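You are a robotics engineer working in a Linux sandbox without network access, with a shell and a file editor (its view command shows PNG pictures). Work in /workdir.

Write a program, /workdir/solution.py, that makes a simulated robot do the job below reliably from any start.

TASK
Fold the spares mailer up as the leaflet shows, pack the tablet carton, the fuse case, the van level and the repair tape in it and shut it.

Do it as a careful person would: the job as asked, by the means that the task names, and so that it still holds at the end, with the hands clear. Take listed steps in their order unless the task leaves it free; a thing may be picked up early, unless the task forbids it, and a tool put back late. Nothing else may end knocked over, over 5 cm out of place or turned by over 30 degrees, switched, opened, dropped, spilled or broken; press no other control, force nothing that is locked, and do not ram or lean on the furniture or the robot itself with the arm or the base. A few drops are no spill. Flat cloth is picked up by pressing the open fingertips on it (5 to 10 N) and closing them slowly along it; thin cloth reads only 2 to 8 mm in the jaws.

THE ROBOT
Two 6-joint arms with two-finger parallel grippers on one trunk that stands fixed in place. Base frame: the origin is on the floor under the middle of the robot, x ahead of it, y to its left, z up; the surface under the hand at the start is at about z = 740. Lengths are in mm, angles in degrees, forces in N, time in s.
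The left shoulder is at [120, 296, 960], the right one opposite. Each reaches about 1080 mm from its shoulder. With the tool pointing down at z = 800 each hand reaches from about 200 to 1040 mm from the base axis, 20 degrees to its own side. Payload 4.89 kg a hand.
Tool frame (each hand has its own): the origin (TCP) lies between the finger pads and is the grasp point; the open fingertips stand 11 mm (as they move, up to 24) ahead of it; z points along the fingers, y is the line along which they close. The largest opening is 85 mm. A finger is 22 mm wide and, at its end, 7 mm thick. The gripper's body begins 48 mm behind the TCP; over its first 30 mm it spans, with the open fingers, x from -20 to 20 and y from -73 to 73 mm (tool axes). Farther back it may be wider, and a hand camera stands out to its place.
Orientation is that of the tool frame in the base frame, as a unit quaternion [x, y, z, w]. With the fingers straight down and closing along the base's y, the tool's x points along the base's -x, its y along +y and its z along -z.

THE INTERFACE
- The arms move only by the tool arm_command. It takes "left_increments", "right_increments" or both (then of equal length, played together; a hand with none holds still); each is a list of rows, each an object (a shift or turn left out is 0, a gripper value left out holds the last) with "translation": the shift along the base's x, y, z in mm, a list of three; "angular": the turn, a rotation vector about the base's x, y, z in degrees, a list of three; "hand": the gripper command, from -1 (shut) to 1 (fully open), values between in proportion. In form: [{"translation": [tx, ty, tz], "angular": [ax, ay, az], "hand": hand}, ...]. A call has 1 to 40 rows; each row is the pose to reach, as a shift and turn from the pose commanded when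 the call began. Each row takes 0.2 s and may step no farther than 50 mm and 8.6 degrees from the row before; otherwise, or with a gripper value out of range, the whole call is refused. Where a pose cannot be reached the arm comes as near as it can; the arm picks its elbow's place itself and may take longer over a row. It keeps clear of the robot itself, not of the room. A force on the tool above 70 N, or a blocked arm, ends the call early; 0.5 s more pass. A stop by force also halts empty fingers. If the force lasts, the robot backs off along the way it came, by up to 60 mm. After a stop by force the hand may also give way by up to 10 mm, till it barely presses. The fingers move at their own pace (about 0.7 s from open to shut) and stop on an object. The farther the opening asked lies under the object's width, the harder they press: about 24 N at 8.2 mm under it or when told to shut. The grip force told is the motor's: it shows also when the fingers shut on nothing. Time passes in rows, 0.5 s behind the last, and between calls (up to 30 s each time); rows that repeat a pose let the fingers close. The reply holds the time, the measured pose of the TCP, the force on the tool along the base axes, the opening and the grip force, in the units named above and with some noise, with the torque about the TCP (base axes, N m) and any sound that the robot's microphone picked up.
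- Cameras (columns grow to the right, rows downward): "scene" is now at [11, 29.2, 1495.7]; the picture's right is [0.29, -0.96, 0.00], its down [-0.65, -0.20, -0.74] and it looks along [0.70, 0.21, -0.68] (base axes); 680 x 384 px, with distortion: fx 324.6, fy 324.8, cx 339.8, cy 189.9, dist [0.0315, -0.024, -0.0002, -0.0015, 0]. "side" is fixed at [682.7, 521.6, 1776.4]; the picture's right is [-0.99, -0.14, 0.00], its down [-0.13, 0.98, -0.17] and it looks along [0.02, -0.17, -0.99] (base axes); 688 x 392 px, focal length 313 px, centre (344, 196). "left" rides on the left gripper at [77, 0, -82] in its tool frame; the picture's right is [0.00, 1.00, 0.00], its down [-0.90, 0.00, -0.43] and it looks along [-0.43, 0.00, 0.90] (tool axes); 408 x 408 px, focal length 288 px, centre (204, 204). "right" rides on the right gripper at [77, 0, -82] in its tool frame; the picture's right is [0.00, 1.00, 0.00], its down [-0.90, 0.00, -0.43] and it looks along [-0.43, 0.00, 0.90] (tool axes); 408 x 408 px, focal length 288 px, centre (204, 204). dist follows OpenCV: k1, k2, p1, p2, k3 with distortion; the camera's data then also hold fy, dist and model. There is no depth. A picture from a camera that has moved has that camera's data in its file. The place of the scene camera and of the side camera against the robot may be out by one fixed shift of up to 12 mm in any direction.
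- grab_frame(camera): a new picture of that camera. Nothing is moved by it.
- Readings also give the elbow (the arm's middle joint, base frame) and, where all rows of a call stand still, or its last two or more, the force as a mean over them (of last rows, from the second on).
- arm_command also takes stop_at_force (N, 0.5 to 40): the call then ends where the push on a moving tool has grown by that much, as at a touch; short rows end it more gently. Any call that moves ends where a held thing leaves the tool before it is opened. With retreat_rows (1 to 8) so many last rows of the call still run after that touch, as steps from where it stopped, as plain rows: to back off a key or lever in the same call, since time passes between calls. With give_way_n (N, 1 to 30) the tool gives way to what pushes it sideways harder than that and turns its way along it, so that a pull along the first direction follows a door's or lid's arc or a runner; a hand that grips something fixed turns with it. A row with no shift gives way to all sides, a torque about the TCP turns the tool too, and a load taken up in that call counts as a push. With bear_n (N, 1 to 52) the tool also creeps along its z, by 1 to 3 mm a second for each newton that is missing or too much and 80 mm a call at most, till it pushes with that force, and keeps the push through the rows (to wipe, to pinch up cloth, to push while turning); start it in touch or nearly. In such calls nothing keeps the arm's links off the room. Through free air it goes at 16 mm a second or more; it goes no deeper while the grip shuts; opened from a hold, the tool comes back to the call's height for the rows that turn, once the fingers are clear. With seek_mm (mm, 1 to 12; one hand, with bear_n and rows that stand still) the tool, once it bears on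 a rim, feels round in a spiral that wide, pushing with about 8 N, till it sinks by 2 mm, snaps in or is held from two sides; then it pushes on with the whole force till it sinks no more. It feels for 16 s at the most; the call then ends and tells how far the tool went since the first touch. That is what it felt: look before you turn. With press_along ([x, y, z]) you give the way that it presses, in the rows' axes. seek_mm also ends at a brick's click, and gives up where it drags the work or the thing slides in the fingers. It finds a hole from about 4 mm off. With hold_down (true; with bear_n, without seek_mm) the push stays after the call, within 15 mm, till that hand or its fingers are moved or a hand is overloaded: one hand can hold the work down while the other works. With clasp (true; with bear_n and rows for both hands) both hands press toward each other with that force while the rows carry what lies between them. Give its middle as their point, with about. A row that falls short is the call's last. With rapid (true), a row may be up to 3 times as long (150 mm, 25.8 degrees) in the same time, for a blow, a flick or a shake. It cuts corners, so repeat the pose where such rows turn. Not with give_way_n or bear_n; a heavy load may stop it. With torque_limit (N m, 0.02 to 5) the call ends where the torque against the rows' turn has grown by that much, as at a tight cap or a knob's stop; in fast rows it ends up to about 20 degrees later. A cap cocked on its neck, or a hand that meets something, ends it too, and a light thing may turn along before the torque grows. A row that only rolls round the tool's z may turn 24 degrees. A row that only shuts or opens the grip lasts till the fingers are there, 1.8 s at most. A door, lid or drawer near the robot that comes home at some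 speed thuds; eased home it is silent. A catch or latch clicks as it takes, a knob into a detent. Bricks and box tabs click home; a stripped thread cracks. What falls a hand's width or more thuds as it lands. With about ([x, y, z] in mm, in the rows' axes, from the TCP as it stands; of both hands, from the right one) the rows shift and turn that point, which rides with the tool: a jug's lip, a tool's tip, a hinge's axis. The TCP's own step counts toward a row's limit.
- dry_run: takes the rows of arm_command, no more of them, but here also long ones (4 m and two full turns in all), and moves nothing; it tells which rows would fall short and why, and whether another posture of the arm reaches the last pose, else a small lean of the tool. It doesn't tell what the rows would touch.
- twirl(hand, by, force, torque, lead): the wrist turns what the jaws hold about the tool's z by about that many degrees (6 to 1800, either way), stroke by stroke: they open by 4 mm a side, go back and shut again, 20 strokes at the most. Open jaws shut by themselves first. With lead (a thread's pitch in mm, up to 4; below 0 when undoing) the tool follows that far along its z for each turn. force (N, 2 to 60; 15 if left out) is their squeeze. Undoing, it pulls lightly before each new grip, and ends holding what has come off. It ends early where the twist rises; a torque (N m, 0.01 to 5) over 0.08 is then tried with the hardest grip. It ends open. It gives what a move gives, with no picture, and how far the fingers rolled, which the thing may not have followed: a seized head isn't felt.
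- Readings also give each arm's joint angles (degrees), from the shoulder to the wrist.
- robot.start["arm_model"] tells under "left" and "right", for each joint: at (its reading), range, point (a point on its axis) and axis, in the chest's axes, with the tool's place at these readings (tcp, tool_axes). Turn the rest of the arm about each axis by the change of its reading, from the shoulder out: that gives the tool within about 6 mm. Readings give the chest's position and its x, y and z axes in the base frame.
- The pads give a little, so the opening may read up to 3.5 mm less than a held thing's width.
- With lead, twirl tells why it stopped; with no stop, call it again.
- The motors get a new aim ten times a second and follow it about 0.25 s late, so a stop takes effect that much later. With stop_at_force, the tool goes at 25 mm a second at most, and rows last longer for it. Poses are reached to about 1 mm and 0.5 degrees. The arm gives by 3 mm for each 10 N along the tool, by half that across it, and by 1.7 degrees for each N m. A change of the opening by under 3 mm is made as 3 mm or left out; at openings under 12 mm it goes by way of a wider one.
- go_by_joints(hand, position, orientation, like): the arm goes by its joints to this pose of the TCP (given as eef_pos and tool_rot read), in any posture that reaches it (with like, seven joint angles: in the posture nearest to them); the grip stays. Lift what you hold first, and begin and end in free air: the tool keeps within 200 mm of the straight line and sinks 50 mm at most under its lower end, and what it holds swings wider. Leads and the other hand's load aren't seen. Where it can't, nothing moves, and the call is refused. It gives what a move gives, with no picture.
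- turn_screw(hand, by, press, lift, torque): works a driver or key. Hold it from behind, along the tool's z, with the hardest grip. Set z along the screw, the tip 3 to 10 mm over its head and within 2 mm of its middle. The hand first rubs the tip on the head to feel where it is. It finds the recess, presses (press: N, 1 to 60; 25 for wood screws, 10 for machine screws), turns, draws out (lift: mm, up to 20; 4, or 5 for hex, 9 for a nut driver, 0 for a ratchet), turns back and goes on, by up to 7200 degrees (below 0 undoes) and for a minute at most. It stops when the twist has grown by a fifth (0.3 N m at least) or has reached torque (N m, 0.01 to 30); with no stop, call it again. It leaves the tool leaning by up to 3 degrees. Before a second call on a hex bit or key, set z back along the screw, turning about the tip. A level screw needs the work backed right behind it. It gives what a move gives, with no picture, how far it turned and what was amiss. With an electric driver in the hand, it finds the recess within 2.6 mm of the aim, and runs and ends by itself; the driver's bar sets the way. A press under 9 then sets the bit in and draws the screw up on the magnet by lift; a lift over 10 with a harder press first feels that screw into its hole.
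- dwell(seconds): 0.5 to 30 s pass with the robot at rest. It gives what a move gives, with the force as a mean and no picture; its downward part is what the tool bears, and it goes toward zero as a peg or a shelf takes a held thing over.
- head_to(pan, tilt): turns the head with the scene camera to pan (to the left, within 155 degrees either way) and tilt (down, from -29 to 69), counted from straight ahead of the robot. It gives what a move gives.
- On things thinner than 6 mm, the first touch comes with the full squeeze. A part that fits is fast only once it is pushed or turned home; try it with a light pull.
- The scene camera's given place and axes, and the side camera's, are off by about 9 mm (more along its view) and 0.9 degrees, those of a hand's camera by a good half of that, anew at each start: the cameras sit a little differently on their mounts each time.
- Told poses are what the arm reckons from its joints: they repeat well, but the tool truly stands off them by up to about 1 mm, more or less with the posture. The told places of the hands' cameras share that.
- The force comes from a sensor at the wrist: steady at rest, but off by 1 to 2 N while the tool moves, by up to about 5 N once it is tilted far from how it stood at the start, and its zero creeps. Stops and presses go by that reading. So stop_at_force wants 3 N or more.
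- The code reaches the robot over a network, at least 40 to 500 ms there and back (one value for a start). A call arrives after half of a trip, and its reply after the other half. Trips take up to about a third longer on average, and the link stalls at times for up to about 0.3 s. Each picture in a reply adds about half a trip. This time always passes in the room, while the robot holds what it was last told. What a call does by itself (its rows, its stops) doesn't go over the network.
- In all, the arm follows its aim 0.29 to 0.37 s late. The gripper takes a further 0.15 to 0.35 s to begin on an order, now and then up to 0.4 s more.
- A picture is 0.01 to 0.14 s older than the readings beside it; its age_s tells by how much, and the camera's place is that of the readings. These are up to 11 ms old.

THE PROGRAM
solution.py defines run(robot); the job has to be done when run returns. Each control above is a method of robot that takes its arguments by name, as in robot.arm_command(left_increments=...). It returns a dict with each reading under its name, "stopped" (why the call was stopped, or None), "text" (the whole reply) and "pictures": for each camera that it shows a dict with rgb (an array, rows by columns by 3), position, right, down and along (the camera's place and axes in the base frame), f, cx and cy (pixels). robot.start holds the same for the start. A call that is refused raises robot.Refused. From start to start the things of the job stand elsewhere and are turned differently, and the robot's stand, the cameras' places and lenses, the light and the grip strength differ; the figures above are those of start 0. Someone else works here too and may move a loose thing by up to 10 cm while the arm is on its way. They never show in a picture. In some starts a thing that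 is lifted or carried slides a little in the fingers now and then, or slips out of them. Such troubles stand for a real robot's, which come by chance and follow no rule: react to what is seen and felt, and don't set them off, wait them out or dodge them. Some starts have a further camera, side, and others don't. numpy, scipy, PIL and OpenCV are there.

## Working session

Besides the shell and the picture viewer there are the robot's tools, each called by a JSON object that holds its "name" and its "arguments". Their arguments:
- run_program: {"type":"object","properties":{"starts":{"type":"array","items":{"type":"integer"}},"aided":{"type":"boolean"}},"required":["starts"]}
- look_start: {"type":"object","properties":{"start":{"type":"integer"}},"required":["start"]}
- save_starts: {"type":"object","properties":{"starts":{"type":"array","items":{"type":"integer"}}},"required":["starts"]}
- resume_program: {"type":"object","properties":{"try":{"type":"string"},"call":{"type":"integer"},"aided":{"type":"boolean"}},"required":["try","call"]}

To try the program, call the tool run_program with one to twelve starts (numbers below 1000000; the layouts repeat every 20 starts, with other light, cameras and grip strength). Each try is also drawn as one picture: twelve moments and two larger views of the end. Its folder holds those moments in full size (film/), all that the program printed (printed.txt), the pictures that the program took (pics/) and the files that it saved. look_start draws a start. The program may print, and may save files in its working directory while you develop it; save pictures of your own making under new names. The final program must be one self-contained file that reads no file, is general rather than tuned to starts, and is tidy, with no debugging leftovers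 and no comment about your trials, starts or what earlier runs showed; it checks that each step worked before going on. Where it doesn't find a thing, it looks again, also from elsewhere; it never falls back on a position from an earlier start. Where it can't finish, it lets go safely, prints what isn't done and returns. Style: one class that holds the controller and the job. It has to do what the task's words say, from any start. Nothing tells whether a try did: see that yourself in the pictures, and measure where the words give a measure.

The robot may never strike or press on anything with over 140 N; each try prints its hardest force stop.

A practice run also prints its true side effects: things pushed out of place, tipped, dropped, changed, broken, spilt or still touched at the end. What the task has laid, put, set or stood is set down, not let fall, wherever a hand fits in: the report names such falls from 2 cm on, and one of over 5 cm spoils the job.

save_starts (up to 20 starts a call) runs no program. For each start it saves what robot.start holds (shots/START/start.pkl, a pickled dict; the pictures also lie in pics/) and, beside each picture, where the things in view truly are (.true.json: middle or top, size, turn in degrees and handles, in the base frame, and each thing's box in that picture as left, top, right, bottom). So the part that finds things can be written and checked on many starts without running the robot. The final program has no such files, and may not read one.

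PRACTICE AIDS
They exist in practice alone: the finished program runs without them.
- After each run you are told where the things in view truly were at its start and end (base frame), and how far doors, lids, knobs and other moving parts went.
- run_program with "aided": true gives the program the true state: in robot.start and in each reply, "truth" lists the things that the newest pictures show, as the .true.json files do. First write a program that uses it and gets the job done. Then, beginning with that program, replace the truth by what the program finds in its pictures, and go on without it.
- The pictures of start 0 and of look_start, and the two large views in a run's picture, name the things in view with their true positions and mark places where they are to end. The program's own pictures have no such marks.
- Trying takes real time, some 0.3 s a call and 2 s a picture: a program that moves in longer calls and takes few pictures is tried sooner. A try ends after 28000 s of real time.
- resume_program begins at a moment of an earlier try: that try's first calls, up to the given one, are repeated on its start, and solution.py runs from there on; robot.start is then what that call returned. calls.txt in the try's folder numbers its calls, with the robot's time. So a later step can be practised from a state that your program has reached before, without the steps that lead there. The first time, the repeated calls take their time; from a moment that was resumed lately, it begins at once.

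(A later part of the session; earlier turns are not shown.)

```bash
cd /workdir; for f in a_head b_motion c_see d_items e_fold f_shut dev; do diff -u dev/src_bak_058/$f.py src/$f.py; done
```

```text
--- dev/src_bak_058/a_head.py	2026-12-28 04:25:02.953527490 +0000
+++ src/a_head.py	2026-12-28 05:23:29.724881670 +0000
@@ -49,10 +49,10 @@
 
 # Where each is set down in the mailer: two layers of two, clear of the lid's flaps.
 STOWAGE = {
-    "tablet carton": (-32.0, 6.0, CARD),
-    "fuse case": (32.0, 7.0, CARD),
-    "van level": (-32.0, 7.0, CARD + 19),
-    "repair tape": (32.0, 7.0, CARD + 18),
+    "tablet carton": (-32.0, 5.0, CARD),
+    "fuse case": (32.0, 5.0, CARD),
+    "van level": (-32.0, 5.0, CARD + 19),
+    "repair tape": (32.0, 5.0, CARD + 18),
 }
 
 # A pose of the TCP, with the opening of the jaws and the length of a row on the way there.
--- dev/src_bak_058/c_see.py	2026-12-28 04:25:02.953640970 +0000
+++ src/c_see.py	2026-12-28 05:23:29.723798700 +0000
@@ -273,12 +273,16 @@
     def nearer_hand(self, name):
         return min(SIDE, key=lambda hand: np.linalg.norm(self.items[name][0][:2] - ARM_AXIS[hand]))
 
-    def lies_in_mailer(self, name):
-        """Whether a thing's colour shows inside the mailer's walls, in the picture in which that was last found."""
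+    def place_in_mailer(self, name):
+        """Where a thing shows inside the mailer's walls, in the picture in which that was last found, or None."""
         length, width, height = ITEMS[name]
         points, colours, seen = plan_view(self.view, self.origin, 150, 1.0, STOWAGE[name][2] + height)
-        inside = (abs(self.local(points)[..., :2]) < (90, 55)).all(2)
-        return (item_colours(name, colours, seen)[1] & inside).sum() > 0.15 * length * width
+        points = self.local(points)[..., :2]
+        body, key = (shown & (abs(points) < (90, 55)).all(2) for shown in item_colours(name, colours, seen))
+        core = ndimage.binary_opening(key, iterations=2)
+        if core.sum() < 0.1 * length * width:
+            return None
+        return points[ndimage.binary_propagation(core, mask=ndimage.binary_closing(body, iterations=2))].mean(0)
 
     def gaps(self, points, but=None):
         """For each thing that lies about, how far the points are from it."""
--- dev/src_bak_058/d_items.py	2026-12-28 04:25:02.953671890 +0000
+++ src/d_items.py	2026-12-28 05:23:29.724612120 +0000
@@ -34,8 +34,12 @@
         return min(grasps, key=lambda grasp: grasp.cost, default=None)
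 
     def holds(self, hand):
-        """Whether the part-shut jaws are kept apart by a thing."""
-        return self.opening(hand) > self.aim[hand].gap + 1
+        """Whether the part-shut jaws press on a thing."""
+        return self.readings[hand + "_grasp_force"] > 2.5
+
+    def check_hold(self, name, hand):
+        if not self.holds(hand):
+            raise RuntimeError(f"the {name} slipped out")
 
     def draw_nearer(self, name):
         """Drags a far thing toward an arm, with the fingertips on its top.  Tells whether an arm could."""
@@ -86,7 +90,7 @@
             raise RuntimeError(f"the {name} was not gripped")
         return grasp._replace(pose=pose)
 
-    def haul(self, hand, goal):
+    def haul(self, name, hand, goal):
         """Carries a thing to a pose: as low as it is held, but over any card in the way, the arm over the leaflet."""
         start = self.aim[hand]
         card = self.world(0, 0, 0) + np.vstack(
@@ -98,12 +102,13 @@
             if min(self.elbow_room(hand, row) for row in self.rows(hand, way) if row.p[2] > height + extra - 1) > 25:
                 break
         self.go(hand, *way, goal)
+        self.check_hold(name, hand)
 
     def set_down(self, name, hand, goal, play, *way):
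         """Lowers a thing along a way until it rests at `goal`, and lets go of it."""
-        if not self.holds(hand):
-            raise RuntimeError(f"the {name} slipped out")
+        self.check_hold(name, hand)
         self.go(hand, *way, shifted(goal, UP * 5, pace=SLOW), shifted(goal, -UP * 9, pace=3.0), stop_at_force=4)
+        self.check_hold(name, hand)
         if self.aim[hand].p[2] > goal.p[2] + 12:
             raise RuntimeError(f"something is in the way of the {name}")
         self.jaws(hand, self.opening(hand) + play)
@@ -114,7 +119,7 @@
         if self.holds(hand):
             home = grasp.pose._replace(gap=None)
             self.go(hand, shifted(self.aim[hand], UP * 20, pace=SLOW))
-            self.haul(hand, shifted(home, UP * 30))
+            self.haul(name, hand, shifted(home, UP * 30))
             self.set_down(name, hand, home, 20)
 
     def work_ground(self):
@@ -169,7 +174,7 @@
         grasp = self.pick(name, hand)
         goal = self.placing(name, hand, grasp, spot)._replace(gap=None)
         try:
-            self.haul(hand, shifted(goal, UP * 30))
+            self.haul(name, hand, shifted(goal, UP * 30))
             self.set_down(name, hand, goal, 20)
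         except RuntimeError:
             self.put_back(name, hand, grasp)
@@ -199,14 +204,9 @@
             if not self.handy(name):
                 self.insist(self.set_aside, name)
 
-    def stow(self, name):
-        """Puts a thing in its place in the mailer."""
-        side = self.side_of(name)
+    def carry_in(self, name, side):
+        """Takes a thing from the table and sets it down in its place in the mailer."""
         hand = HAND[side]
-        self.park(HAND[-side])
-        self.locate(side)
-        if self.lies_in_mailer(name):
-            return
         self.look_at_item(name, hand)
         if not self.handy(name):
             self.set_aside(name)
@@ -216,29 +216,35 @@
         grasp = self.pick(name, hand, packing=True)
         centre = self.items[name][0]
         facing = swung(grasp.pose, centre, UP, self.yaw - 90 - bearing(grasp.pose.R[:, 0]), gap=None)
+        goal = shifted(facing, self.world(*STOWAGE[name]) - centre)
+        above = shifted(goal, self.along(0, -14, 74 - STOWAGE[name][2]), pace=35.0)
         try:
             if self.local(centre)[1] > 140:
-                self.haul(hand, shifted(grasp.pose, self.world(side * 245, 140, 30) - centre, gap=None))
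-            self.haul(hand, shifted(facing, self.world(side * 245, -10, 30) - centre))
-            centre = self.hold_of(name, hand, centre - facing.p)
-            goal = facing._replace(p=self.world(*STOWAGE[name]) - centre)
-            above = shifted(goal, self.along(0, -14, 74 - STOWAGE[name][2]), pace=35.0)
+                self.haul(name, hand, shifted(grasp.pose, self.world(side * 245, 140, 30) - centre, gap=None))
+            self.haul(name, hand, shifted(facing, self.world(side * 245, -10, 30) - centre))
             self.go(hand, shifted(self.aim[hand], UP * 44, pace=BRISK), above, above)
             self.set_down(name, hand, goal, 7, shifted(goal, UP * 25, pace=SLOW))
         except RuntimeError:
             self.put_back(name, hand, grasp)
             raise
-        self.locate(side, self.top_view(side))
-        if not self.lies_in_mailer(name):
-            raise RuntimeError(f"the {name} does not show in the mailer")
 
-    def hold_of(self, name, hand, expected):
-        """Where the middle of a thing's underside is from the TCP, as it may have slid in the fingers."""
-        shot = self.look(hand)
-        middle = self.aim[hand].p + expected
-        place = self.spot_item(shot, name, middle, 60, 0.6, middle[2] - TABLE)
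-        slid = np.zeros(3) if place is None else (place[0] - middle) * (1, 1, 0)
-        return expected + slid * (np.linalg.norm(slid) > 5)
+    def stow(self, name):
+        """Puts a thing in the mailer; if it comes to lie askew there, the fingertips draw it to its place."""
+        side = self.side_of(name)
+        self.park(HAND[-side])
+        self.locate(side, self.top_view(side))
+        if self.place_in_mailer(name) is None:
+            self.carry_in(name, side)
+        for _ in range(5):
+            self.locate(side, self.top_view(side))
+            place = self.place_in_mailer(name)
+            if place is None:
+                raise RuntimeError(f"the {name} does not show in the mailer")
+            astray = STOWAGE[name][:2] - place
+            if (abs(astray) < (8, 13)).all():
+                return
+            touch = self.tip((*place, 15), (place[0] / 250, 0.3 + place[1] / 150, -1), (0, -1, 0))
+            self.rub(HAND[side], touch, lambda pose: shifted(pose, self.along(*astray, 0), pace=5.0), 4, doubt=60)
 
     def pack(self):
         for name in ITEMS:
--- dev/src_bak_058/e_fold.py	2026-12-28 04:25:02.953697830 +0000
+++ src/e_fold.py	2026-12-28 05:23:29.724716110 +0000
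@@ -1,9 +1,12 @@
     # ------------------------------------------------------------------ bringing the blank into reach
 
-    def rub(self, hand, touch, stroke, force):
-        """Presses the fingertips on something and moves them; `stroke` gives their last pose from their first."""
-        self.travel(hand, shifted(touch, UP * 60))
-        self.go(hand, shifted(touch, UP * 25), shifted(touch, UP * 6, pace=SLOW))
+    def rub(self, hand, touch, stroke, force, doubt=6):
+        """Presses the fingertips on something, which may be `doubt` higher than thought, and moves them.
+
+        `stroke` gives their last pose from their first.
+        """
+        self.travel(hand, shifted(touch, UP * (doubt + 54)))
+        self.go(hand, shifted(touch, UP * (doubt + 19)), shifted(touch, UP * doubt, pace=SLOW))
         if not self.go(hand, shifted(touch, -UP * 8, pace=3.0), stop_at_force=4):
             raise RuntimeError("the fingertips met nothing")
         start = self.aim[hand]
--- dev/src_bak_058/f_shut.py	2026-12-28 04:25:02.953722480 +0000
+++ src/f_shut.py	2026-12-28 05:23:29.724803750 +0000
@@ -71,10 +71,11 @@
 
     def measure_lid(self, view):
         """Measures the lid's angle, beginning with whichever fits best of a few, from upright to shut."""
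-        self.locate(1, view, [{"lid": lid, "tuck": tuck} for lid, tuck in ((0, 58), (28, 62), (54, 66), (72, 88), (90, 88))])
+        shapes = [{"lid": lid, "tuck": tuck} for lid, tuck in ((0, 58), (28, 66), (54, 72), (72, 88), (90, 88))]
+        self.locate(1, view, shapes)
         # The rim of the open tray looks much like a shut lid, but the contents show.
-        if self.angles["lid"] > 60 and any(map(self.lies_in_mailer, ITEMS)):
-            self.angles.update(lid=0, tuck=58)
+        if self.angles["lid"] > 60 and any(self.place_in_mailer(name) is not None for name in ITEMS):
+            self.track(self.view, shapes[:3])
         self.angles["lid"] = self.crease_angle("lid", max(0, self.angles["lid"] - 16), min(94, self.angles["lid"] + 16))
 
     def tuck_flap_in(self, start):
--- dev/src_bak_058/dev.py	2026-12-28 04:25:02.954052680 +0000
+++ src/dev.py	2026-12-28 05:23:29.724968190 +0000
@@ -60,12 +60,9 @@
     def sight(s,name,shot):
         r=super().sight(name,shot); t=s.robot.tr.get(name)
         print(s.tag(),'sight',short(name),r,*([(s.items[name][0]-t['centre'])[:2],round(wrap(s.items[name][1]-t['yaw'],180))] if t else [s.items[name][0][:2]])); return r
-    def hold_of(s,name,hand,e):
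-        r=super().hold_of(name,hand,e); t=s.robot.tr.get(name)
-        print(s.tag(),'hold',short(name),'seen',(r-e)[:2],*(['true',vec(*t['centre'])-UP*ITEMS[name][2]/2-s.aim[hand].p-e] if t else []),s.hands(),s.readings[hand+'_grasp_force']); return r
-    def lies_in_mailer(s,name):
-        r=super().lies_in_mailer(name); t=s.robot.tr.get(name)
-        if r: print(s.tag(),'in',short(name),r,*([s.local(vec(*t['centre']))] if t else []))
+    def place_in_mailer(s,name):
+        r=super().place_in_mailer(name); t=s.robot.tr.get(name)
+        if r is not None: print(s.tag(),'in',short(name),r,*([s.local(vec(*t['centre'])),'yaw',round(wrap(t['yaw']-s.yaw-90,180)),'tilt',t['tilt']] if t else []))
         return r
     def refine_edge(s,shot):
         c=s.corner; super().refine_edge(shot); print('table',c,bearing(s.edge),s.depth,'edge shift %.0f'%((s.corner-c)@s.inward),'now %.0f'%(s.corner@s.inward),'work',s.workplace,'mounts',s.mount_errors)
```

```bash
cd /workdir; cat src/a_head.py src/b_motion.py
```

```text
"""Folds a card mailer, packs four spares in it and shuts it, with two arms.

Lengths are in mm and angles in degrees.  The mailer's own frame lies on the table under the
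middle of its base: x to the right, y toward the lid, z up.  `side` is +1 for its right and -1
for its left; at the place of work each hand serves its own side.

Every step checks itself and raises RuntimeError after a mishap; it is then begun anew.
"""
import re
from collections import namedtuple
from contextlib import suppress
from itertools import combinations, product

import cv2
import numpy as np
from scipy import ndimage, optimize
from scipy.spatial import cKDTree
from scipy.spatial.transform import Rotation

TABLE = 740.0
CARD = 3.0
UP = np.array([0.0, 0.0, 1.0])
HAND = {1: "right", -1: "left"}
SIDE = {"right": 1, "left": -1}
ARM_AXIS = {"left": np.array([60.0, 420.0]), "right": np.array([60.0, -420.0])}
SHOULDER, ARM_LINK, ARM_RADIUS = 960.0, 408.5, 45.0
# The x and z of the upper front edge of the beam that carries both arms.
BEAM_EDGE = np.array([170.0, 800.0])
PARKING = {"left": np.array([430.0, 620.0, 1030.0]), "right": np.array([420.0, -330.0, 1060.0])}
CAMERA = np.array([77.0, 0.0, -82.0])
OPEN, SHUT = 85.0, 0.0
FAST, BRISK, SLOW = 46.0, 24.0, 10.0

# In the mailer's frame: where its front wall is taken, and the plane of its upright lid.
FRONT_GRIP = np.array([-35.0, -56.5, 2.5])
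LID_PLANE = 57.5
# How steeply the hand comes in to take the flat front wall, and how far its shutting jaws shove the blank.
FRONT_PITCH, FRONT_SHOVE = 30.0, 17.0
# The mailer's heading at the place of work: its front wall faces the robot.
WORK_YAW = -90.0

# Things to pack: length, width and height.
ITEMS = {
    "tablet carton": (78.0, 46.0, 19.0),
    "fuse case": (62.0, 44.0, 18.0),
    "van level": (56.0, 44.0, 16.0),
    "repair tape": (54.0, 54.0, 19.0),
}

# Where each is set down in the mailer: two layers of two, clear of the lid's flaps.
STOWAGE = {
    "tablet carton": (-32.0, 5.0, CARD),
    "fuse case": (32.0, 5.0, CARD),
    "van level": (-32.0, 5.0, CARD + 19),
    "repair tape": (32.0, 5.0, CARD + 18),
}

# A pose of the TCP, with the opening of the jaws and the length of a row on the way there.
Pose = namedtuple("Pose", "p R gap pace", defaults=(None, FAST))
# A way to take a thing: how awkward it is, the hand's pose and the width between the pads.
Grasp = namedtuple("Grasp", "cost pose span")


def vec(*values):
    return np.array(values, float)


def unit(v):
    return np.asarray(v, float) / np.linalg.norm(v)


def sind(angle):
    return np.sin(np.radians(angle))


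def cosd(angle):
    return np.cos(np.radians(angle))


def wrap(angle, period=360.0):
    return (angle + period / 2) % period - period / 2


def bearing(v):
    return np.degrees(np.arctan2(v[1], v[0]))


def heading(angle):
    return vec(cosd(angle), sind(angle), 0)


def turn(axis, angle):
    return Rotation.from_rotvec(unit(axis) * np.radians(angle)).as_matrix()


def axes(z, x):
    """The tool orientation with this z axis and an x axis as near as can be to `x`."""
    z = unit(z)
    x = unit(np.asarray(x, float) - z * np.dot(x, z))
    return np.column_stack([x, np.cross(z, x), z])


def finger_length(gap):
    """How far the fingertips stand ahead of the TCP at this opening."""
    return 24.3 - 13.3 * (gap / OPEN) ** 2.1


def shifted(pose, by, **changes):
    return pose._replace(p=pose.p + by, **changes)


def drawn_back(pose, by, **changes):
    return shifted(pose, -pose.R[:, 2] * by, **changes)


def swung(pose, pivot, axis, angle, **changes):
    rotation = turn(axis, angle)
    return pose._replace(p=pivot + rotation @ (pose.p - pivot), R=rotation @ pose.R, **changes)


def homeward(hand, point):
    """The direction from a point to the axis that this arm turns about."""
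    return bearing(ARM_AXIS[hand] - point[:2])


def wrist_joints(hand, pose):
    """Where the three joints of the wrist are from the shoulder, the hand's own first."""
    wrist = pose.p - 242 * pose.R[:, 2] - vec(*ARM_AXIS[hand], SHOULDER)
    offset = np.degrees(np.arcsin(min(1, 127 / np.hypot(*wrist[:2]))))
    out = heading(bearing(wrist) - SIDE[hand] * offset)
    middle = wrist - 100 * unit(np.cross(pose.R[:, 2], np.cross(UP, out)))
    return wrist, middle, out * (middle @ out) + UP * middle[2]


def spare_reach(hand, pose):
    """How far the arm is from being stretched straight, folded right up or on the robot's own beam in this pose."""
    joint = wrist_joints(hand, pose)[2]
    stretch = np.linalg.norm(joint)
    over_beam = np.linalg.norm(np.maximum(0, vec(ARM_AXIS[hand][0], SHOULDER) + joint[::2] - BEAM_EDGE))
    return min(2 * ARM_LINK - stretch, stretch - 160, over_beam - 63)


def skeleton(hand, pose):
    """Points along the hand, its camera, the wrist and the forearm."""
    *joints, last = wrist_joints(hand, pose)
    elbow = last / 2 + axes(last, UP)[:, 0] * np.sqrt(max(0, ARM_LINK ** 2 - last @ last / 4))
    chain = [pose.p + pose.R @ point for point in ((0, 0, -40), (55, 0, -90), (0, 0, -120))]
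    chain += [vec(*ARM_AXIS[hand], SHOULDER) + joint for joint in (*joints, last, elbow)]
    return np.vstack([np.linspace(a, b, 8) for a, b in zip(chain, chain[1:])])


def overlook(point, height, azimuth):
    """A pose with the tool straight down and the hand's camera, from this direction, on a point of the table."""
    out = heading(azimuth)
    return Pose(point + UP * height + out * (0.477 * (height + 82) - 77), axes(-UP, out), OPEN)


def fingertip_on(hand, point, lean):
    """A pose with the shut fingertips on a point, and the hand leaning back toward its arm."""
    home = heading(homeward(hand, point))
    rotation = axes(-home * sind(lean) - UP * cosd(lean), home)
    return Pose(point - rotation @ (11, 0, finger_length(SHUT)), rotation, SHUT)


def die_cut():
    """The blank's panels: parent, a point on the hinge, the outward direction and the outline."""
    def both(half):
        return half + [(-x, y) for x, y in reversed(half)]

    panels = {
        "base": (None, (0, 0), (0, 0), both([(98.2, -56.5), (98.2, 56.5)])),
        "front": ("base", (0, -56.5), (0, -1), both([(95, -56.5), (95, -114.5)])),
        "back": ("base", (0, 56.5), (0, 1), both([(95, 56.5), (95, 114.8)])),
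        "lid": ("back", (0, 114.8), (0, 1), both([(87, 114.8), (87, 224.2)])),
        "tuck": ("lid", (0, 224.2), (0, 1), both([(84, 224.2), (84, 255), (78, 270), (64, 276)])),
    }
    ear = [(95, 59.5), (145, 59.5), (145, 100), (122, 113), (95, 113)]
    wing = [(87, 118), (103, 123), (118, 138), (135, 166), (135, 206), (87, 218)]
    for side, hand in HAND.items():
        for name, parent, outline in (
            ("front ear", "front", [(x, -y) for x, y in ear]),
            ("back ear", "back", ear),
            ("outer wall", "base", [(98.2, -58), (156.3, -58), (156.3, 58), (98.2, 58)]),
            ("wall top", hand + " outer wall", [(156.3, -55), (163.1, -55), (163.1, 55), (156.3, 55)]),
            ("inner wall", hand + " wall top", [(163.1, -54), (220, -52), (220, 52), (163.1, 54)]),
            ("wing", "lid", wing),
        ):
            panels[f"{hand} {name}"] = (parent, (side * outline[0][0], 0), (side, 0),
                                        [(side * x, y) for x, y in outline])
    return panels


PANELS = die_cut()


def folded(angles):
    """Where each panel is when the creases stand at these angles: a rotation and a shift."""
    frames = {"base": (np.eye(3), np.zeros(3))}
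    for name, (parent, hinge, out, _) in list(PANELS.items())[1:]:
        bend, pivot = turn(np.cross((*out, 0), UP), angles[name]), vec(*hinge, CARD / 2)
        rotation, shift = frames[parent]
        frames[name] = (rotation @ bend, rotation @ (pivot - bend @ pivot) + shift)
    return frames


def edge_points(name):
    """Points along a panel's edges on both faces, with their directions.  The base has four slots, too."""
    corners = np.array(PANELS[name][3], float)
    lines = [(a, b, z, 7) for a, b in zip(corners, np.roll(corners, -1, 0)) for z in (0, CARD)]
    if name == "base":
        lines += [(vec(sx * x, sy * 19), vec(sx * x, sy * 41), CARD, 2) for sx, sy, x in product(HAND, HAND, (90, 94))]
    samples = [((*(a + (b - a) * t), z), (*unit(b - a), 0)) for a, b, z, step in lines
               for count in [max(1, round(np.linalg.norm(b - a) / step))] for t in (np.arange(count) + 0.5) / count]
    return np.array(samples).transpose(1, 0, 2)


EDGES = {name: edge_points(name) for name in PANELS}
BLANK = np.vstack([points[points[:, 2] == 0][::3] for points, _ in EDGES.values()])


def swept(places):
    """Points on the flat blank's edges at each of these places and headings."""
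    return np.vstack([origin + BLANK @ turn(UP, yaw).T for origin, yaw in places])


def visible_edges(angles, eye):
    """The card's edges that can be seen from `eye`: points, directions and panels, in the mailer's frame."""
    frames = folded(angles)
    points = np.vstack([EDGES[name][0] @ R.T + p for name, (R, p) in frames.items()])
    directions = np.vstack([EDGES[name][1] @ R.T for name, (R, _) in frames.items()])
    owners = np.concatenate([[name] * len(EDGES[name][0]) for name in frames])
    shown = np.ones(len(points), bool)
    for name, (R, p) in frames.items():
        start, end = (points - p) @ R - UP * CARD / 2, (eye - p) @ R - UP * CARD / 2
        crossing = start + (end - start) * (start[:, 2] / (start[:, 2] - end[2] + 1e-9))[:, None]
        corners = np.array(PANELS[name][3])
        sides = np.roll(corners, -1, 0) - corners
        offsets = crossing[:, None, :2] - corners
        turns = sides[:, 0] * offsets[..., 1] - sides[:, 1] * offsets[..., 0]
        shown &= ~((start[:, 2] * end[2] < 0) & ((turns > 0).all(1) | (turns < 0).all(1)))
    return points[shown], directions[shown], owners[shown]


def project(shot, points):
    """Where points show in a picture: columns, rows and whether they lie inside it."""
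    view = (points - shot["position"]) @ np.array([shot["right"], shot["down"], shot["along"]]).T
    x, y = (np.clip(view[..., i] / np.maximum(view[..., 2], 1), -1.5, 1.5) for i in (0, 1))
    k1, k2, p1, p2, k3 = shot.get("dist", (0,) * 5)
    r2 = x * x + y * y
    gain = 1 + r2 * (k1 + r2 * (k2 + r2 * k3))
    x, y = x * gain + 2 * p1 * x * y + p2 * (r2 + 2 * x * x), y * gain + p1 * (r2 + 2 * y * y) + 2 * p2 * x * y
    u, v = shot["f"] * x + shot["cx"] - 0.5, shot.get("fy", shot["f"]) * y + shot["cy"] - 0.5
    rows, columns = shot["rgb"].shape[:2]
    return u.astype("f4"), v.astype("f4"), (u > 1) & (v > 1) & (u < columns - 2) & (v < rows - 2) & (r2 < 2)


def table_points(shot, pixels):
    """The points of the table top that show at these pixels of a hand's camera."""
    slopes = (pixels + 0.5 - (shot["cx"], shot["cy"])) / shot["f"]
    rays = slopes @ np.array([shot["right"], shot["down"]]) + shot["along"]
    return shot["position"] + rays * ((TABLE - shot["position"][2]) / rays[:, 2:])


def plan_view(shot, centre, radius, cell, height=0.0):
    """A picture laid out on a level grid: its points, their colours and which are in view."""
    steps = np.arange(-radius, radius, cell)
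    x, y = np.meshgrid(centre[0] + steps, centre[1] + steps, indexing="ij")
    points = np.dstack([x, y, np.full(x.shape, TABLE + height)])
    u, v, seen = project(shot, points)
    return points, cv2.remap(shot["rgb"], u, v, cv2.INTER_LINEAR).astype("f4"), seen


def remounted(shot, error):
    """A picture's data, put right for a shift and a turn of the camera on its mount."""
    frame = np.column_stack([shot["right"], shot["down"], shot["along"]])
    right, down, along = (frame @ Rotation.from_rotvec(error[3:], degrees=True).as_matrix()).T
    return {**shot, "position": shot["position"] + frame @ error[:3], "right": right, "down": down, "along": along}


def brownish(colours, seen):
    """Which pixels in view show wood or card, thin dark lines included."""
    if not seen.any():
        return seen
    soft = cv2.GaussianBlur(colours, (0, 0), 1) + 8
    warmth = np.log(soft[..., 0] / soft[..., 2])
    return seen & ~ndimage.binary_opening(warmth < 0.4 * np.percentile(warmth[seen], 75), iterations=3)


def edge_field(colours, seen, outlines=False):
    """For each pixel the strength and the doubled direction of the edge through it, on wood and card only.

    With `outlines`, their edges against other things count as well.
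    """
    logs = np.log(cv2.GaussianBlur(colours, (0, 0), 0.7) + 12)
    tint = cv2.GaussianBlur(logs[..., 1] - logs[..., 2], (0, 0), 1)
    field = sum((cv2.Sobel(layer, -1, 1, 0) + 1j * cv2.Sobel(layer, -1, 0, 1)) ** 2
                for layer in (logs.mean(2), 1.5 * tint))
    brown = brownish(colours, seen)
    inner = ndimage.binary_erosion(brown, iterations=3)
    usable = ndimage.binary_dilation(brown, iterations=3) if outlines else inner
    field = usable * field / (abs(field) + (4 * np.median(abs(field[inner])) if inner.any() else 0) + 1e-9)
    field = np.dstack([field.real, field.imag]).astype("f4")
    return (field - cv2.GaussianBlur(field, (0, 0), 12)) * usable[..., None]


def picture_edges(shot, outlines=False):
    return edge_field(shot["rgb"].astype("f4"), np.ones(shot["rgb"].shape[:2], bool), outlines)


def edge_match(shot, field, edges, origin, yaw):
    """How well each edge point agrees with the picture, with the mailer at this place."""
    u, v, _ = project(shot, origin + np.array([edges[0], edges[0] + edges[1]]) @ turn(UP, yaw).T)
    run = u[1] - u[0] + 1j * (v[1] - v[0])
    found = cv2.remap(field, u[:1], v[:1], cv2.INTER_LINEAR)[0]
    return -((found[:, 0] + 1j * found[:, 1]) * np.conj(run / (abs(run) + 1e-9)) ** 2).real


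def item_colours(name, colours, seen):
    """Which pixels may belong to a thing, and which have its telling colour, judged against the wood."""
    wood = brownish(colours, seen)
    if not wood.any():
        return wood, wood
    logs = np.log(cv2.GaussianBlur(colours, (0, 0), 0.8) + 8)
    logs -= np.median(logs[wood], axis=0)
    red, yellow, light = logs[..., 0] - logs[..., 1], logs[..., 1] - logs[..., 2], logs[..., 1]
    white = (np.hypot(red, yellow) > 0.2) & (red < 0) & (abs(yellow + 0.2) < 0.22) & (light > -0.6)
    body, key = {
        "tablet carton": (white, red < -0.38),
        "fuse case": (yellow < -0.42, yellow < -0.55),
        "van level": (yellow > 0.3, yellow > 0.5),
        "repair tape": (red > 0.25, red > 0.45),
    }[name]
    return body & seen, body & key & seen


class MailerJob:
    def __init__(self, robot):
        self.robot = robot
        self.readings = robot.start
        self.aim = {hand: Pose(*self.measured(hand), min(OPEN, self.opening(hand))) for hand in SIDE}
        self.mount_errors = {hand: np.zeros(6) for hand in SIDE}
        self.clicks = 0
        # The table: its near corner, the ways along and in from its front edge, its depth and what stands on it.
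        self.corner = self.edge = self.inward = self.depth = self.fixtures = self.workplace = None
        # The mailer: its place, its creases and the last picture it was found in.
        self.origin = self.yaw = self.view = None
        self.angles = dict.fromkeys(PANELS, 0.0)
        # The place and heading of each thing that is still to be packed.
        self.items = {}

    # ------------------------------------------------------------------ moving the arms

    def measured(self, hand):
        return (np.array(self.readings[hand + "_eef_pos"], float),
                Rotation.from_quat(self.readings[hand + "_tool_rot"]).as_matrix())

    def opening(self, hand):
        return self.readings[hand + "_grip_width"]

    def take_readings(self, reply):
        self.readings = reply
        self.clicks += "".join(re.findall(r"heard:.*", reply["text"])).count("click")

    def wait(self, seconds):
        self.take_readings(self.robot.dwell(seconds=seconds))

    def rows(self, hand, path):
        """Cuts a path into rows that the arm accepts."""
        last, rows = self.aim[hand], []
        for pose in path:
            spin = Rotation.from_matrix(pose.R @ last.R.T).as_rotvec(degrees=True)
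            count = max(np.linalg.norm(pose.p - last.p) / pose.pace, np.linalg.norm(spin) / min(8.3, pose.pace / 2.5))
            count = max(1, int(np.ceil(count - 1e-6)))
            gap = last.gap if pose.gap is None else pose.gap
            rows += [Pose(last.p + (pose.p - last.p) * t, Rotation.from_rotvec(spin * t, degrees=True).as_matrix() @ last.R, gap)
                     for t in np.arange(1, count + 1) / count]
            last = rows[-1]
        return rows

    def increments(self, hand, rows):
        start = self.aim[hand]
        return [{"translation": (row.p - start.p).round(3).tolist(),
                 "angular": Rotation.from_matrix(row.R @ start.R.T).as_rotvec(degrees=True).round(4).tolist(),
                 "hand": float(np.clip(2 * row.gap / OPEN - 1, -1, 1))} for row in rows]

    def move(self, paths, **options):
        """Plays one path for each hand named, together.  Tells whether a touch that was asked for ended it."""
        todo = {hand: self.rows(hand, path) for hand, path in paths.items()}
        while any(todo.values()):
            count, before = min(40, max(map(len, todo.values()))), dict(self.aim)
            batch = {hand: (rows + rows[-1:] * 40)[:count] for hand, rows in todo.items() if rows}
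            pinching = [hand for hand in SIDE if self.pinches(hand) and all(row.gap == SHUT for row in batch.get(hand, ()))]
            self.take_readings(self.robot.arm_command(
                **{hand + "_increments": self.increments(hand, rows) for hand, rows in batch.items()}, **options))
            stop = self.readings["stopped"] or ""
            short = re.search(r"hand out of reach.*", self.readings["text"])
            row = re.search(r"row (\d+)", stop or (short.group() if short else ""))
            done = int(np.clip(int(row.group(1)), 1, count)) if row else count
            for hand, rows in batch.items():
                self.aim[hand] = rows[done - 1]
                if stop or short or "bear_n" in options:
                    self.aim[hand] = Pose(*self.measured(hand), rows[done - 1].gap)
                todo[hand] = self.rows(hand, (rows[done - 1:] if stop else []) + todo[hand][count:])
            if stop and "left the tool" not in stop:
                if "as much as was asked" in stop:
                    return True
                raise RuntimeError(stop)
            if stop and any(self.opening(hand) < 1.5 for hand in pinching):
                raise RuntimeError("the card slipped out of the fingers")
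            if not stop and any(np.linalg.norm(self.aim[hand].p - rows[-1].p) > 25 for hand, rows in batch.items()):
                # At the end of its reach an arm may have no way out but the one that it came by.
                self.move({hand: [row._replace(gap=None) for row in [before[hand], *rows][:done][:-5:-1]]
                           for hand, rows in batch.items()})
                raise RuntimeError("a hand fell short of its aim")
        return False

    def go(self, hand, *path, **options):
        return self.move({hand: path}, **options)

    def jaws(self, hand, gap):
        self.go(hand, self.aim[hand]._replace(gap=gap))

    def pinches(self, hand):
        """Whether the shut jaws have card between them."""
        return self.aim[hand].gap == SHUT and 1.5 < self.opening(hand) < 11

    def check_pinch(self, hand, what):
        if not self.pinches(hand):
            raise RuntimeError(f"the {hand} hand has no hold on the {what}")

    def pinch(self, hand, what):
        self.jaws(hand, SHUT)
        self.check_pinch(hand, what)

    def travel(self, hand, goal):
        """Goes up, across and down to a pose, high enough to pass over the mailer as it stands."""
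        height = TABLE + (265 if self.angles["back"] else 150)
        way = []
        if np.linalg.norm((goal.p - self.aim[hand].p)[:2]) > 40:
            for pose in (self.aim[hand], goal):
                pose = shifted(pose, UP * max(0.0, height - pose.p[2]), pace=FAST)
                while spare_reach(hand, pose) < 10 and np.linalg.norm(ARM_AXIS[hand] - pose.p[:2]) > 600:
                    pose = shifted(pose, 10 * heading(homeward(hand, pose.p)))
                way += [pose, pose]
        self.go(hand, *way, goal)

    def park(self, hand):
        """Takes a hand out of the other one's way and out of the head's view."""
        if np.linalg.norm(self.aim[hand].p - PARKING[hand]) > 10:
            self.travel(hand, Pose(PARKING[hand], axes(-UP, (-1, 0, 0))))

    def back_off(self, hand):
        """Opens a hand, draws it back along its fingers and then forward, away from an upright lid."""
        if self.aim[hand].p[2] < TABLE + 200:
            self.jaws(hand, min(OPEN, self.opening(hand) + 28))
            steep = self.aim[hand].R[2, 2] < -0.85
            path = [drawn_back(self.aim[hand], 55 if steep else 90, pace=BRISK)]
            if self.angles["back"] and abs(self.local(path[0].p)[1]) < 120:
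                path.append(shifted(path[0], self.along(0, -60, 60), pace=FAST))
            self.go(hand, *path)

    # ------------------------------------------------------------------ poses on the mailer

    def along(self, *direction):
        return turn(UP, self.yaw) @ vec(*direction)

    def world(self, *point):
        return self.origin + self.along(*point)

    def local(self, points):
        return (points - self.origin) @ turn(UP, self.yaw)

    def tip(self, point, z, x, gap=SHUT, pace=FAST):
        """The pose that has the fingertips, once shut, at a point of the mailer's frame."""
        rotation = turn(UP, self.yaw) @ axes(z, x)
        return Pose(self.world(*point) - rotation[:, 2] * finger_length(SHUT), rotation, gap, pace)

    def open_tips(self, point, z, x, gap, pace=FAST):
        """The pose that has this point midway between the fingertips, as they stand at this opening."""
        return drawn_back(self.tip(point, z, x, gap, pace), finger_length(gap) - finger_length(SHUT))

    def leaning(self, side, point, lean, gap=SHUT, pace=FAST, x=(0, -1, 0)):
        """As `tip`, with the hand leaning out toward its own side."""
        return self.tip(point, (-side * sind(lean), 0, -cosd(lean)), x, gap, pace)

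    def lookout(self, side):
        """Where a hand waits, clear of the mailer and with its camera on it."""
        return self.leaning(side, (side * 110, -60, 195), 20, OPEN)

    def top_view(self, side):
        """Where a hand's camera looks down into the mailer and on the lid's flaps."""
        return self.leaning(side, (side * 85, 10, 280), 8, OPEN)

    def let_go(self, side):
        self.back_off(HAND[side])
        self.go(HAND[side], self.lookout(side))
```

```bash
cd /workdir; cat src/c_see.py
```

```text
    # ------------------------------------------------------------------ seeing the table

    def picture(self, camera):
        shot = self.robot.grab_frame(camera=camera)["pictures"][camera]
        return {**shot, "position": np.array(shot["position"], float)}

    def look(self, hand):
        """A picture from a hand in free air, once it has come to rest."""
        self.go(hand, self.aim[hand])
        self.aim[hand] = Pose(*self.measured(hand), self.aim[hand].gap)
        return remounted(self.picture(hand), self.mount_errors[hand])

    def watch(self, hand, point, height):
        """A picture of a point of the table from above, or aslant if it is far."""
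        self.park(HAND[-SIDE[hand]])
        home = homeward(hand, point)
        for slant in range(0, 56, 4):
            pose = swung(overlook(point, height, home), point, heading(home + 90), slant)
            pose = shifted(pose, UP * max(0, TABLE + height - pose.p[2]))
            if spare_reach(hand, pose) > 15:
                break
        self.travel(hand, pose)
        return self.look(hand)

    def views(self):
        """Pictures of the whole table: from the head, turned several ways, and then from the hands."""
        for pan, tilt in ((8, 47), (28, 42), (-12, 45)):
            for hand in SIDE:
                self.park(hand)
            self.take_readings(self.robot.head_to(pan=pan, tilt=tilt))
            yield self.picture("scene")
        for side, hand in HAND.items():
            for ahead, aside in ((0, 200), (250, 250), (300, 0)):
                yield self.watch(hand, self.workplace + vec(ahead, -side * aside, 0), 330)

    def find_table(self, shot):
        """Finds the table's outline and what stands on it."""
        centre = vec(680, 0, TABLE)
        points, colours, seen = plan_view(shot, centre, 850, 4.0)
        colours = cv2.GaussianBlur(colours, (0, 0), 1) + 4
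        middle = seen & (np.linalg.norm(points - centre, axis=2) < 200)
        warmth = np.log(colours[..., 0] / colours[..., 2])
        wood = (seen & (points[..., 0] > 100) & (warmth > 0.62 * np.median(warmth[middle]))
                & (colours[..., 0] > 0.3 * np.median(colours[middle, 0])))
        labels, _ = ndimage.label(ndimage.binary_opening(wood, iterations=2))
        if not labels[middle].any():
            raise RuntimeError("no table is to be seen")
        top = ndimage.binary_fill_holes(labels == np.bincount(labels[middle & (labels > 0)]).argmax())
        hull = cv2.fillPoly(np.zeros(top.shape, "u1"), [cv2.convexHull(np.argwhere(top)[:, ::-1].astype("i4"))], 1)
        rim = (top & ~ndimage.binary_erosion(top) & ndimage.binary_erosion(seen, iterations=3)
               & ~ndimage.binary_erosion(hull, iterations=25))

        def sides(angle):
            found = []
            for outward in (heading(angle + 90), heading(angle + 180), heading(angle - 90)):
                offsets = (points[rim] - centre) @ outward
                votes = ndimage.gaussian_filter1d(np.histogram(offsets, 500, (0, 1000))[0].astype(float), 2)
                found.append((votes.max() ** 2, 2 * votes.argmax() + 1))
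            return np.array(found).T

        angle = max(np.arange(-30, 90, 0.5), key=lambda a: sides(a)[0].sum())
        front, end, back = sides(angle)[1]
        self.edge, self.inward, self.depth = heading(angle), heading(angle - 90), front + back
        self.corner = centre - self.inward * front - self.edge * end
        labels, _ = ndimage.label(ndimage.binary_opening((self.inside_table(points) > 25) & seen & ~top, iterations=2))
        standing = points[(labels > 0) & (np.bincount(labels.ravel())[labels] > 900)][::3]
        # The leaflet leans back over the table behind its foot.
        taken = np.vstack([standing + self.inward * behind for behind in (0, 50, 100, 150, 200)] + [centre * 10])
        self.fixtures = cKDTree(taken[:, :2])

    def refine_edge(self, shot):
        """Puts the table's front edge right by a picture from a hand, which is truer than the head's."""
        points, colours, seen = plan_view(shot, self.origin, 330, 2.0)
        wood, inside = brownish(colours, seen), (points - self.corner) @ self.inward

        def share(middle):
            strip = seen & (abs(inside - middle) < 4)
            return wood[strip].mean() if strip.sum() > 100 else np.nan

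        step, offset = max((np.nan_to_num(share(offset + 4) - share(offset - 4)), offset) for offset in range(-50, 51, 2))
        if step > 0.35:
            self.corner = self.corner + self.inward * offset

    def inside_table(self, points):
        """How far points lie inside the table's outline."""
        local = (np.atleast_2d(points)[..., :2] - self.corner[:2]) @ np.array([self.edge[:2], self.inward[:2]]).T
        return np.minimum(local.min(-1), self.depth - local[..., 1])

    def calibrate(self, hand):
        """Finds how a hand's camera sits on its mount, from four views of the table."""
        centre, shots = self.workplace + vec(60, 0, 0), []
        for swing, back, height in ((-45, 70, 230), (0, -60, 190), (45, 70, 230), (0, 0, 270)):
            azimuth = homeward(hand, centre) + swing
            self.go(hand, overlook(centre + heading(azimuth) * back, height, azimuth))
            shots.append(self.look(hand))
        self.mount_errors[hand] = self.mount_error(shots, centre)
        self.park(hand)

    def mount_error(self, shots, centre):
        """The error of a camera's mount that makes its pictures of the table's grain agree."""
        views = []
        for shot in shots:
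            points, colours, seen = plan_view(shot, centre, 330, 1.0)
            usable = brownish(colours, seen) & (self.inside_table(points) > 10) & (self.gaps(points).min(0) > 40)
            grey = np.log(colours.sum(2) + 12)
            detail = cv2.GaussianBlur(grey, (0, 0), 1.2) - cv2.GaussianBlur(grey, (0, 0), 7)
            views.append((np.clip(128 + 900 * detail, 0, 255).astype("u1"), ndimage.binary_erosion(usable, iterations=14)))
        pairs = []
        for (a, (first, here)), (b, (second, there)) in combinations(enumerate(views), 2):
            marks = cv2.goodFeaturesToTrack(first, 150, 0.02, 9, mask=(here & there).astype("u1"), blockSize=9)
            if marks is None:
                continue
            moved = cv2.calcOpticalFlowPyrLK(first, second, marks, None, winSize=(21, 21), maxLevel=2)[0]
            back = cv2.calcOpticalFlowPyrLK(second, first, moved, None, winSize=(21, 21), maxLevel=2)[0]
            good = np.linalg.norm(back - marks, axis=2)[:, 0] < 0.3
            spots = [points[0, 0] + np.pad(cells[good, 0, ::-1], ((0, 0), (0, 1))) for cells in (marks, moved)]
            pairs.append([(shots[i], np.column_stack(project(shots[i], at)[:2])) for i, at in zip((a, b), spots)])

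        def misfits(error):
            spots = [[table_points(remounted(shot, error), pixels) for shot, pixels in pair] for pair in pairs]
            return np.concatenate([(a - b)[:, :2].ravel() for a, b in spots] + [error / (5, 5, 5, 0.6, 0.6, 0.6)])

        error = np.zeros(6)
        for scale in (3.0, 0.5):
            error = optimize.least_squares(misfits, error, loss="cauchy", f_scale=scale).x
        return error

    # ------------------------------------------------------------------ seeing the mailer

    def search_mailer(self, shot, centre, radius, yaws, cell):
        """The likeliest place and heading of the mailer over a wide area, by its level edges."""
        points, directions, _ = visible_edges(self.angles, (shot["position"] - centre) @ turn(UP, np.mean(yaws)))
        half, layers, places = int(300 / cell), [], []
        for height in (2.0, 60.0):
            chosen = (abs(points[:, 2] - height) < 5) & (abs(directions[:, 2]) < 0.2)
            if chosen.any():
                grid, colours, seen = plan_view(shot, centre, radius + 300, cell, height)
                layers.append((chosen, cv2.GaussianBlur(edge_field(colours, seen), (0, 0), 3.5 / cell)))
        for yaw in yaws:
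            rotation, score = turn(UP, yaw), 0
            for chosen, field in layers:
                i, j, _ = np.round(points[chosen] @ rotation.T / cell + half).astype(int).T
                dx, dy, _ = rotation @ directions[chosen].T
                stencil = np.zeros((2 * half + 1, 2 * half + 1, 2), "f4")
                stencil[i, j] = np.column_stack([dx * dx - dy * dy, -2 * dx * dy])
                score = score + cv2.matchTemplate(field, stencil, cv2.TM_CCORR)
            i, j = np.unravel_index(score.argmax(), score.shape)
            places.append((score.max(), vec(*grid[i + half, j + half, :2], TABLE), yaw))
        return max(places, key=lambda place: place[0])[1:]

    def fit_mailer(self, shot, field, origin, yaw):
        """Improves a guess at the mailer's place.  Returns how well it fits, the place and the heading."""
        edges = visible_edges(self.angles, (shot["position"] - origin) @ turn(UP, yaw))
        change = np.zeros(3)
        for blur, step in ((3.0, 4.0), (1.0, 1.5)):
            soft = cv2.GaussianBlur(field, (0, 0), blur)
            best = optimize.minimize(
                lambda c: -edge_match(shot, soft, edges, origin + vec(c[0], c[1], 0), yaw + c[2] / 2).mean(), change,
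                method="Nelder-Mead", options={"initial_simplex": change + step * np.eye(4, 3), "xatol": 0.05})
            change = best.x
        return -best.fun, origin + vec(change[0], change[1], 0), yaw + change[2] / 2

    def best_fit(self, shot, field):
        """As `fit_mailer`, from where the mailer was last or, if that is clearly better, from a search round there."""
        near = self.fit_mailer(shot, field, self.origin, self.yaw)
        far = self.fit_mailer(shot, field, *self.search_mailer(shot, self.origin, 130, self.yaw + np.arange(-30, 31, 2), 2.5))
        return far if far[0] > 1.15 * near[0] else near

    def track(self, shot, shapes=({},)):
        """Measures the mailer's place, and which of some shapes it has, in a picture.  Tells whether it was found."""
        field, fits = picture_edges(shot), []
        for self.angles in [{**self.angles, **shape} for shape in shapes]:
            fits.append((*self.best_fit(shot, field), self.angles))
        fit, origin, yaw, self.angles = max(fits, key=lambda found: found[0])
        if fit > 0.1:
            self.origin, self.yaw, self.view = origin, wrap(yaw), shot
        return fit > 0.1

    def find_blank(self):
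        """Measures the blank's place with the left hand; looks all over the table if it is not where it was."""
        def found():
            return any(self.track(self.watch("left", self.world(0, 20, 0), height)) for height in (250, 340))

        if self.origin is not None and found():
            return
        for shot in self.views():
            middle = self.corner + self.edge * 550 + self.inward * 280
            self.origin, self.yaw = self.search_mailer(shot, middle, 380, np.arange(-180, 180, 2.5), 3.0)
            if found():
                return
        raise RuntimeError("the blank is not to be seen")

    def locate(self, side, first=None, shapes=({},)):
        """Measures the mailer's place with the hand of this side, from a second point of view if need be."""
        for pose in (first or self.lookout(side), self.top_view(side), self.lookout(side)):
            self.travel(HAND[side], pose)
            if self.track(self.look(HAND[side]), shapes):
                return
        raise RuntimeError("the mailer is not to be seen")

    def crease_angle(self, name, least, most):
        """The angle of a panel's crease that agrees best with the picture in which the mailer was last found."""
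        field = cv2.GaussianBlur(picture_edges(self.view, outlines=True), (0, 0), 1.3)

        def fit(angle):
            edges = visible_edges({**self.angles, name: angle}, self.local(self.view["position"]))
            # Edges that fall together in the picture count only once.
            pixels = np.column_stack(project(self.view, self.origin + edges[0] @ turn(UP, self.yaw).T)[:2])
            weights = 1 / cKDTree(pixels).query_ball_point(pixels, 4, return_length=True)
            return edge_match(self.view, field, edges, self.origin, self.yaw) @ weights / np.sqrt(weights.sum())

        return float(max(range(least, most + 1, 2), key=fit))

    # ------------------------------------------------------------------ seeing the things

    def spot_item(self, shot, name, centre, radius, cell, floor=0.0):
        """The place and heading of a thing that is `floor` over the table and near `centre`, or None."""
        length, width, height = ITEMS[name]
        points, colours, seen = plan_view(shot, centre, radius + 60, cell, floor + height / 2)
        seen &= self.inside_table(points) > -30
        body, key = item_colours(name, colours, seen)
        labels, _ = ndimage.label(ndimage.binary_closing(ndimage.binary_opening(body), iterations=int(np.ceil(2 / cell))))
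        eye, found = shot["position"] - UP * (TABLE + floor), []
        for label in np.unique(labels[key & (labels > 0)]):
            blob = labels == label
            if (blob & key).sum() * cell ** 2 < 0.04 * length * width or (ndimage.binary_dilation(blob) & ~seen).any():
                continue
            outline = cv2.convexHull((points[blob] - eye)[:, :2].astype("f4"))[:, 0]
            foot, top = (outline * float((eye[2] - z) / (eye[2] - height / 2)) for z in (0, height))
            area, core = cv2.intersectConvexConvex(foot, top)
            if area < 0.2 * length * width:
                continue
            angle = cv2.minAreaRect(core)[2]
            for yaw in (angle, angle + 90):
                # The far edges are those of the top; the near ones take in a side, too, if it is lit.
                frame = turn(UP, yaw)[:2, :2]
                low, high = (top @ frame).min(0), (top @ frame).max(0)
                excess = high - low - (length, width) + 1
                flank = np.clip(excess, 0, np.maximum(0, np.maximum(low, -high)) * height / (eye[2] - height))
                misfit = abs(excess - flank).max()
                if misfit < 5 + 5 * cell:
                    found.append((misfit, vec(*(eye[:2] + frame @ (low + high + np.sign(low) * flank) / 2), TABLE), yaw))
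        return min(found, key=lambda place: place[0])[1:] if found else None

    def sight(self, name, shot):
        """Measures a thing's place in a picture from a hand.  Tells whether it was found."""
        place = self.spot_item(shot, name, self.items[name][0], 130, 0.8)
        self.items[name] = place or self.items[name]
        return bool(place)

    def search_items(self, names):
        """Looks all over the table for these things."""
        missing = list(names)
        for shot in self.views():
            for name in missing[:]:
                place = self.spot_item(shot, name, self.workplace + vec(220, 120, 0), 600, 2.0)
                if place:
                    self.items[name] = place
                    missing.remove(name)
            if not missing:
                return
        raise RuntimeError(f"the {missing[0]} is not to be seen")

    def look_at_item(self, name, hand):
        """Measures a thing's place with a hand; looks all over the table if it is not where it was."""
        for _ in range(3):
            if any(self.sight(name, self.watch(hand, self.items[name][0], height)) for height in (150, 280)):
                return
            self.search_items([name])
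            hand = self.nearer_hand(name)
        raise RuntimeError(f"the {name} is not to be made out")

    def nearer_hand(self, name):
        return min(SIDE, key=lambda hand: np.linalg.norm(self.items[name][0][:2] - ARM_AXIS[hand]))

    def place_in_mailer(self, name):
        """Where a thing shows inside the mailer's walls, in the picture in which that was last found, or None."""
        length, width, height = ITEMS[name]
        points, colours, seen = plan_view(self.view, self.origin, 150, 1.0, STOWAGE[name][2] + height)
        points = self.local(points)[..., :2]
        body, key = (shown & (abs(points) < (90, 55)).all(2) for shown in item_colours(name, colours, seen))
        core = ndimage.binary_opening(key, iterations=2)
        if core.sum() < 0.1 * length * width:
            return None
        return points[ndimage.binary_propagation(core, mask=ndimage.binary_closing(body, iterations=2))].mean(0)

    def gaps(self, points, but=None):
        """For each thing that lies about, how far the points are from it."""
        gaps = [np.full(points.shape[:-1], np.inf)]
        for name, (centre, yaw) in self.items.items():
            if name != but:
                beyond = abs((points - centre) @ turn(UP, yaw))[..., :2] - vec(*ITEMS[name][:2]) / 2
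                gaps.append(np.linalg.norm(np.maximum(beyond, 0), axis=-1) + np.minimum(beyond.max(-1), 0))
        return np.array(gaps)

    def clearance(self, points, but=None):
        """The least distance from points to the leaflet and to the things that lie about."""
        points = np.atleast_2d(points)
        return min(self.gaps(points, but).min(), self.fixtures.query(points[:, :2], distance_upper_bound=120)[0].min())

    def elbow_room(self, hand, pose):
        """How far an arm stays from a wall behind the table, and from the leaflet, which is 265 high and leans back."""
        points = skeleton(hand, pose)
        heights = np.minimum(points[:, 2] - TABLE, 265)
        across = self.fixtures.query(points[:, :2] - np.outer(heights / 2, self.inward[:2]), distance_upper_bound=120)[0]
        wall = self.depth - (points - self.corner) @ self.inward
        return np.minimum(wall, np.hypot(across, points[:, 2] - TABLE - heights)).min() - ARM_RADIUS

    def choose_workplace(self):
        """A place that both hands reach, with table under the mailer and room from the leaflet."""
        facing = turn(UP, WORK_YAW)
        borne = np.array([(x, y, 0) for x, y in ((98, -57), (-98, -57), (140, -15), (-140, -15))]) @ facing.T
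        covered = np.vstack([BLANK[::4], [(x, y, 0) for x in (250, 320) for y in (-40, 40)]]) @ facing.T

        def cost(place):
            room = self.fixtures.query((place + covered)[:, :2], distance_upper_bound=50)[0].min()
            return (np.linalg.norm((place - vec(520, 0, TABLE)) * (1.5, 1, 1))
                    + 5 * max(0, 40 - self.inside_table(place + borne).min())
                    + 3 * max(0, 620 - self.depth + (place - self.corner) @ self.inward)
                    + 5 * max(0, 50 - room))

        return min((vec(x, y, TABLE) for x in range(440, 601, 10) for y in range(-100, 121, 10)), key=cost)

    def survey(self):
        self.find_table(next(self.views()))
        self.workplace = self.choose_workplace()
        self.search_items(ITEMS)
        for hand in SIDE:
            self.calibrate(hand)
        for name in reversed(ITEMS):
            self.look_at_item(name, self.nearer_hand(name))
        self.find_blank()
        self.refine_edge(self.view)
```

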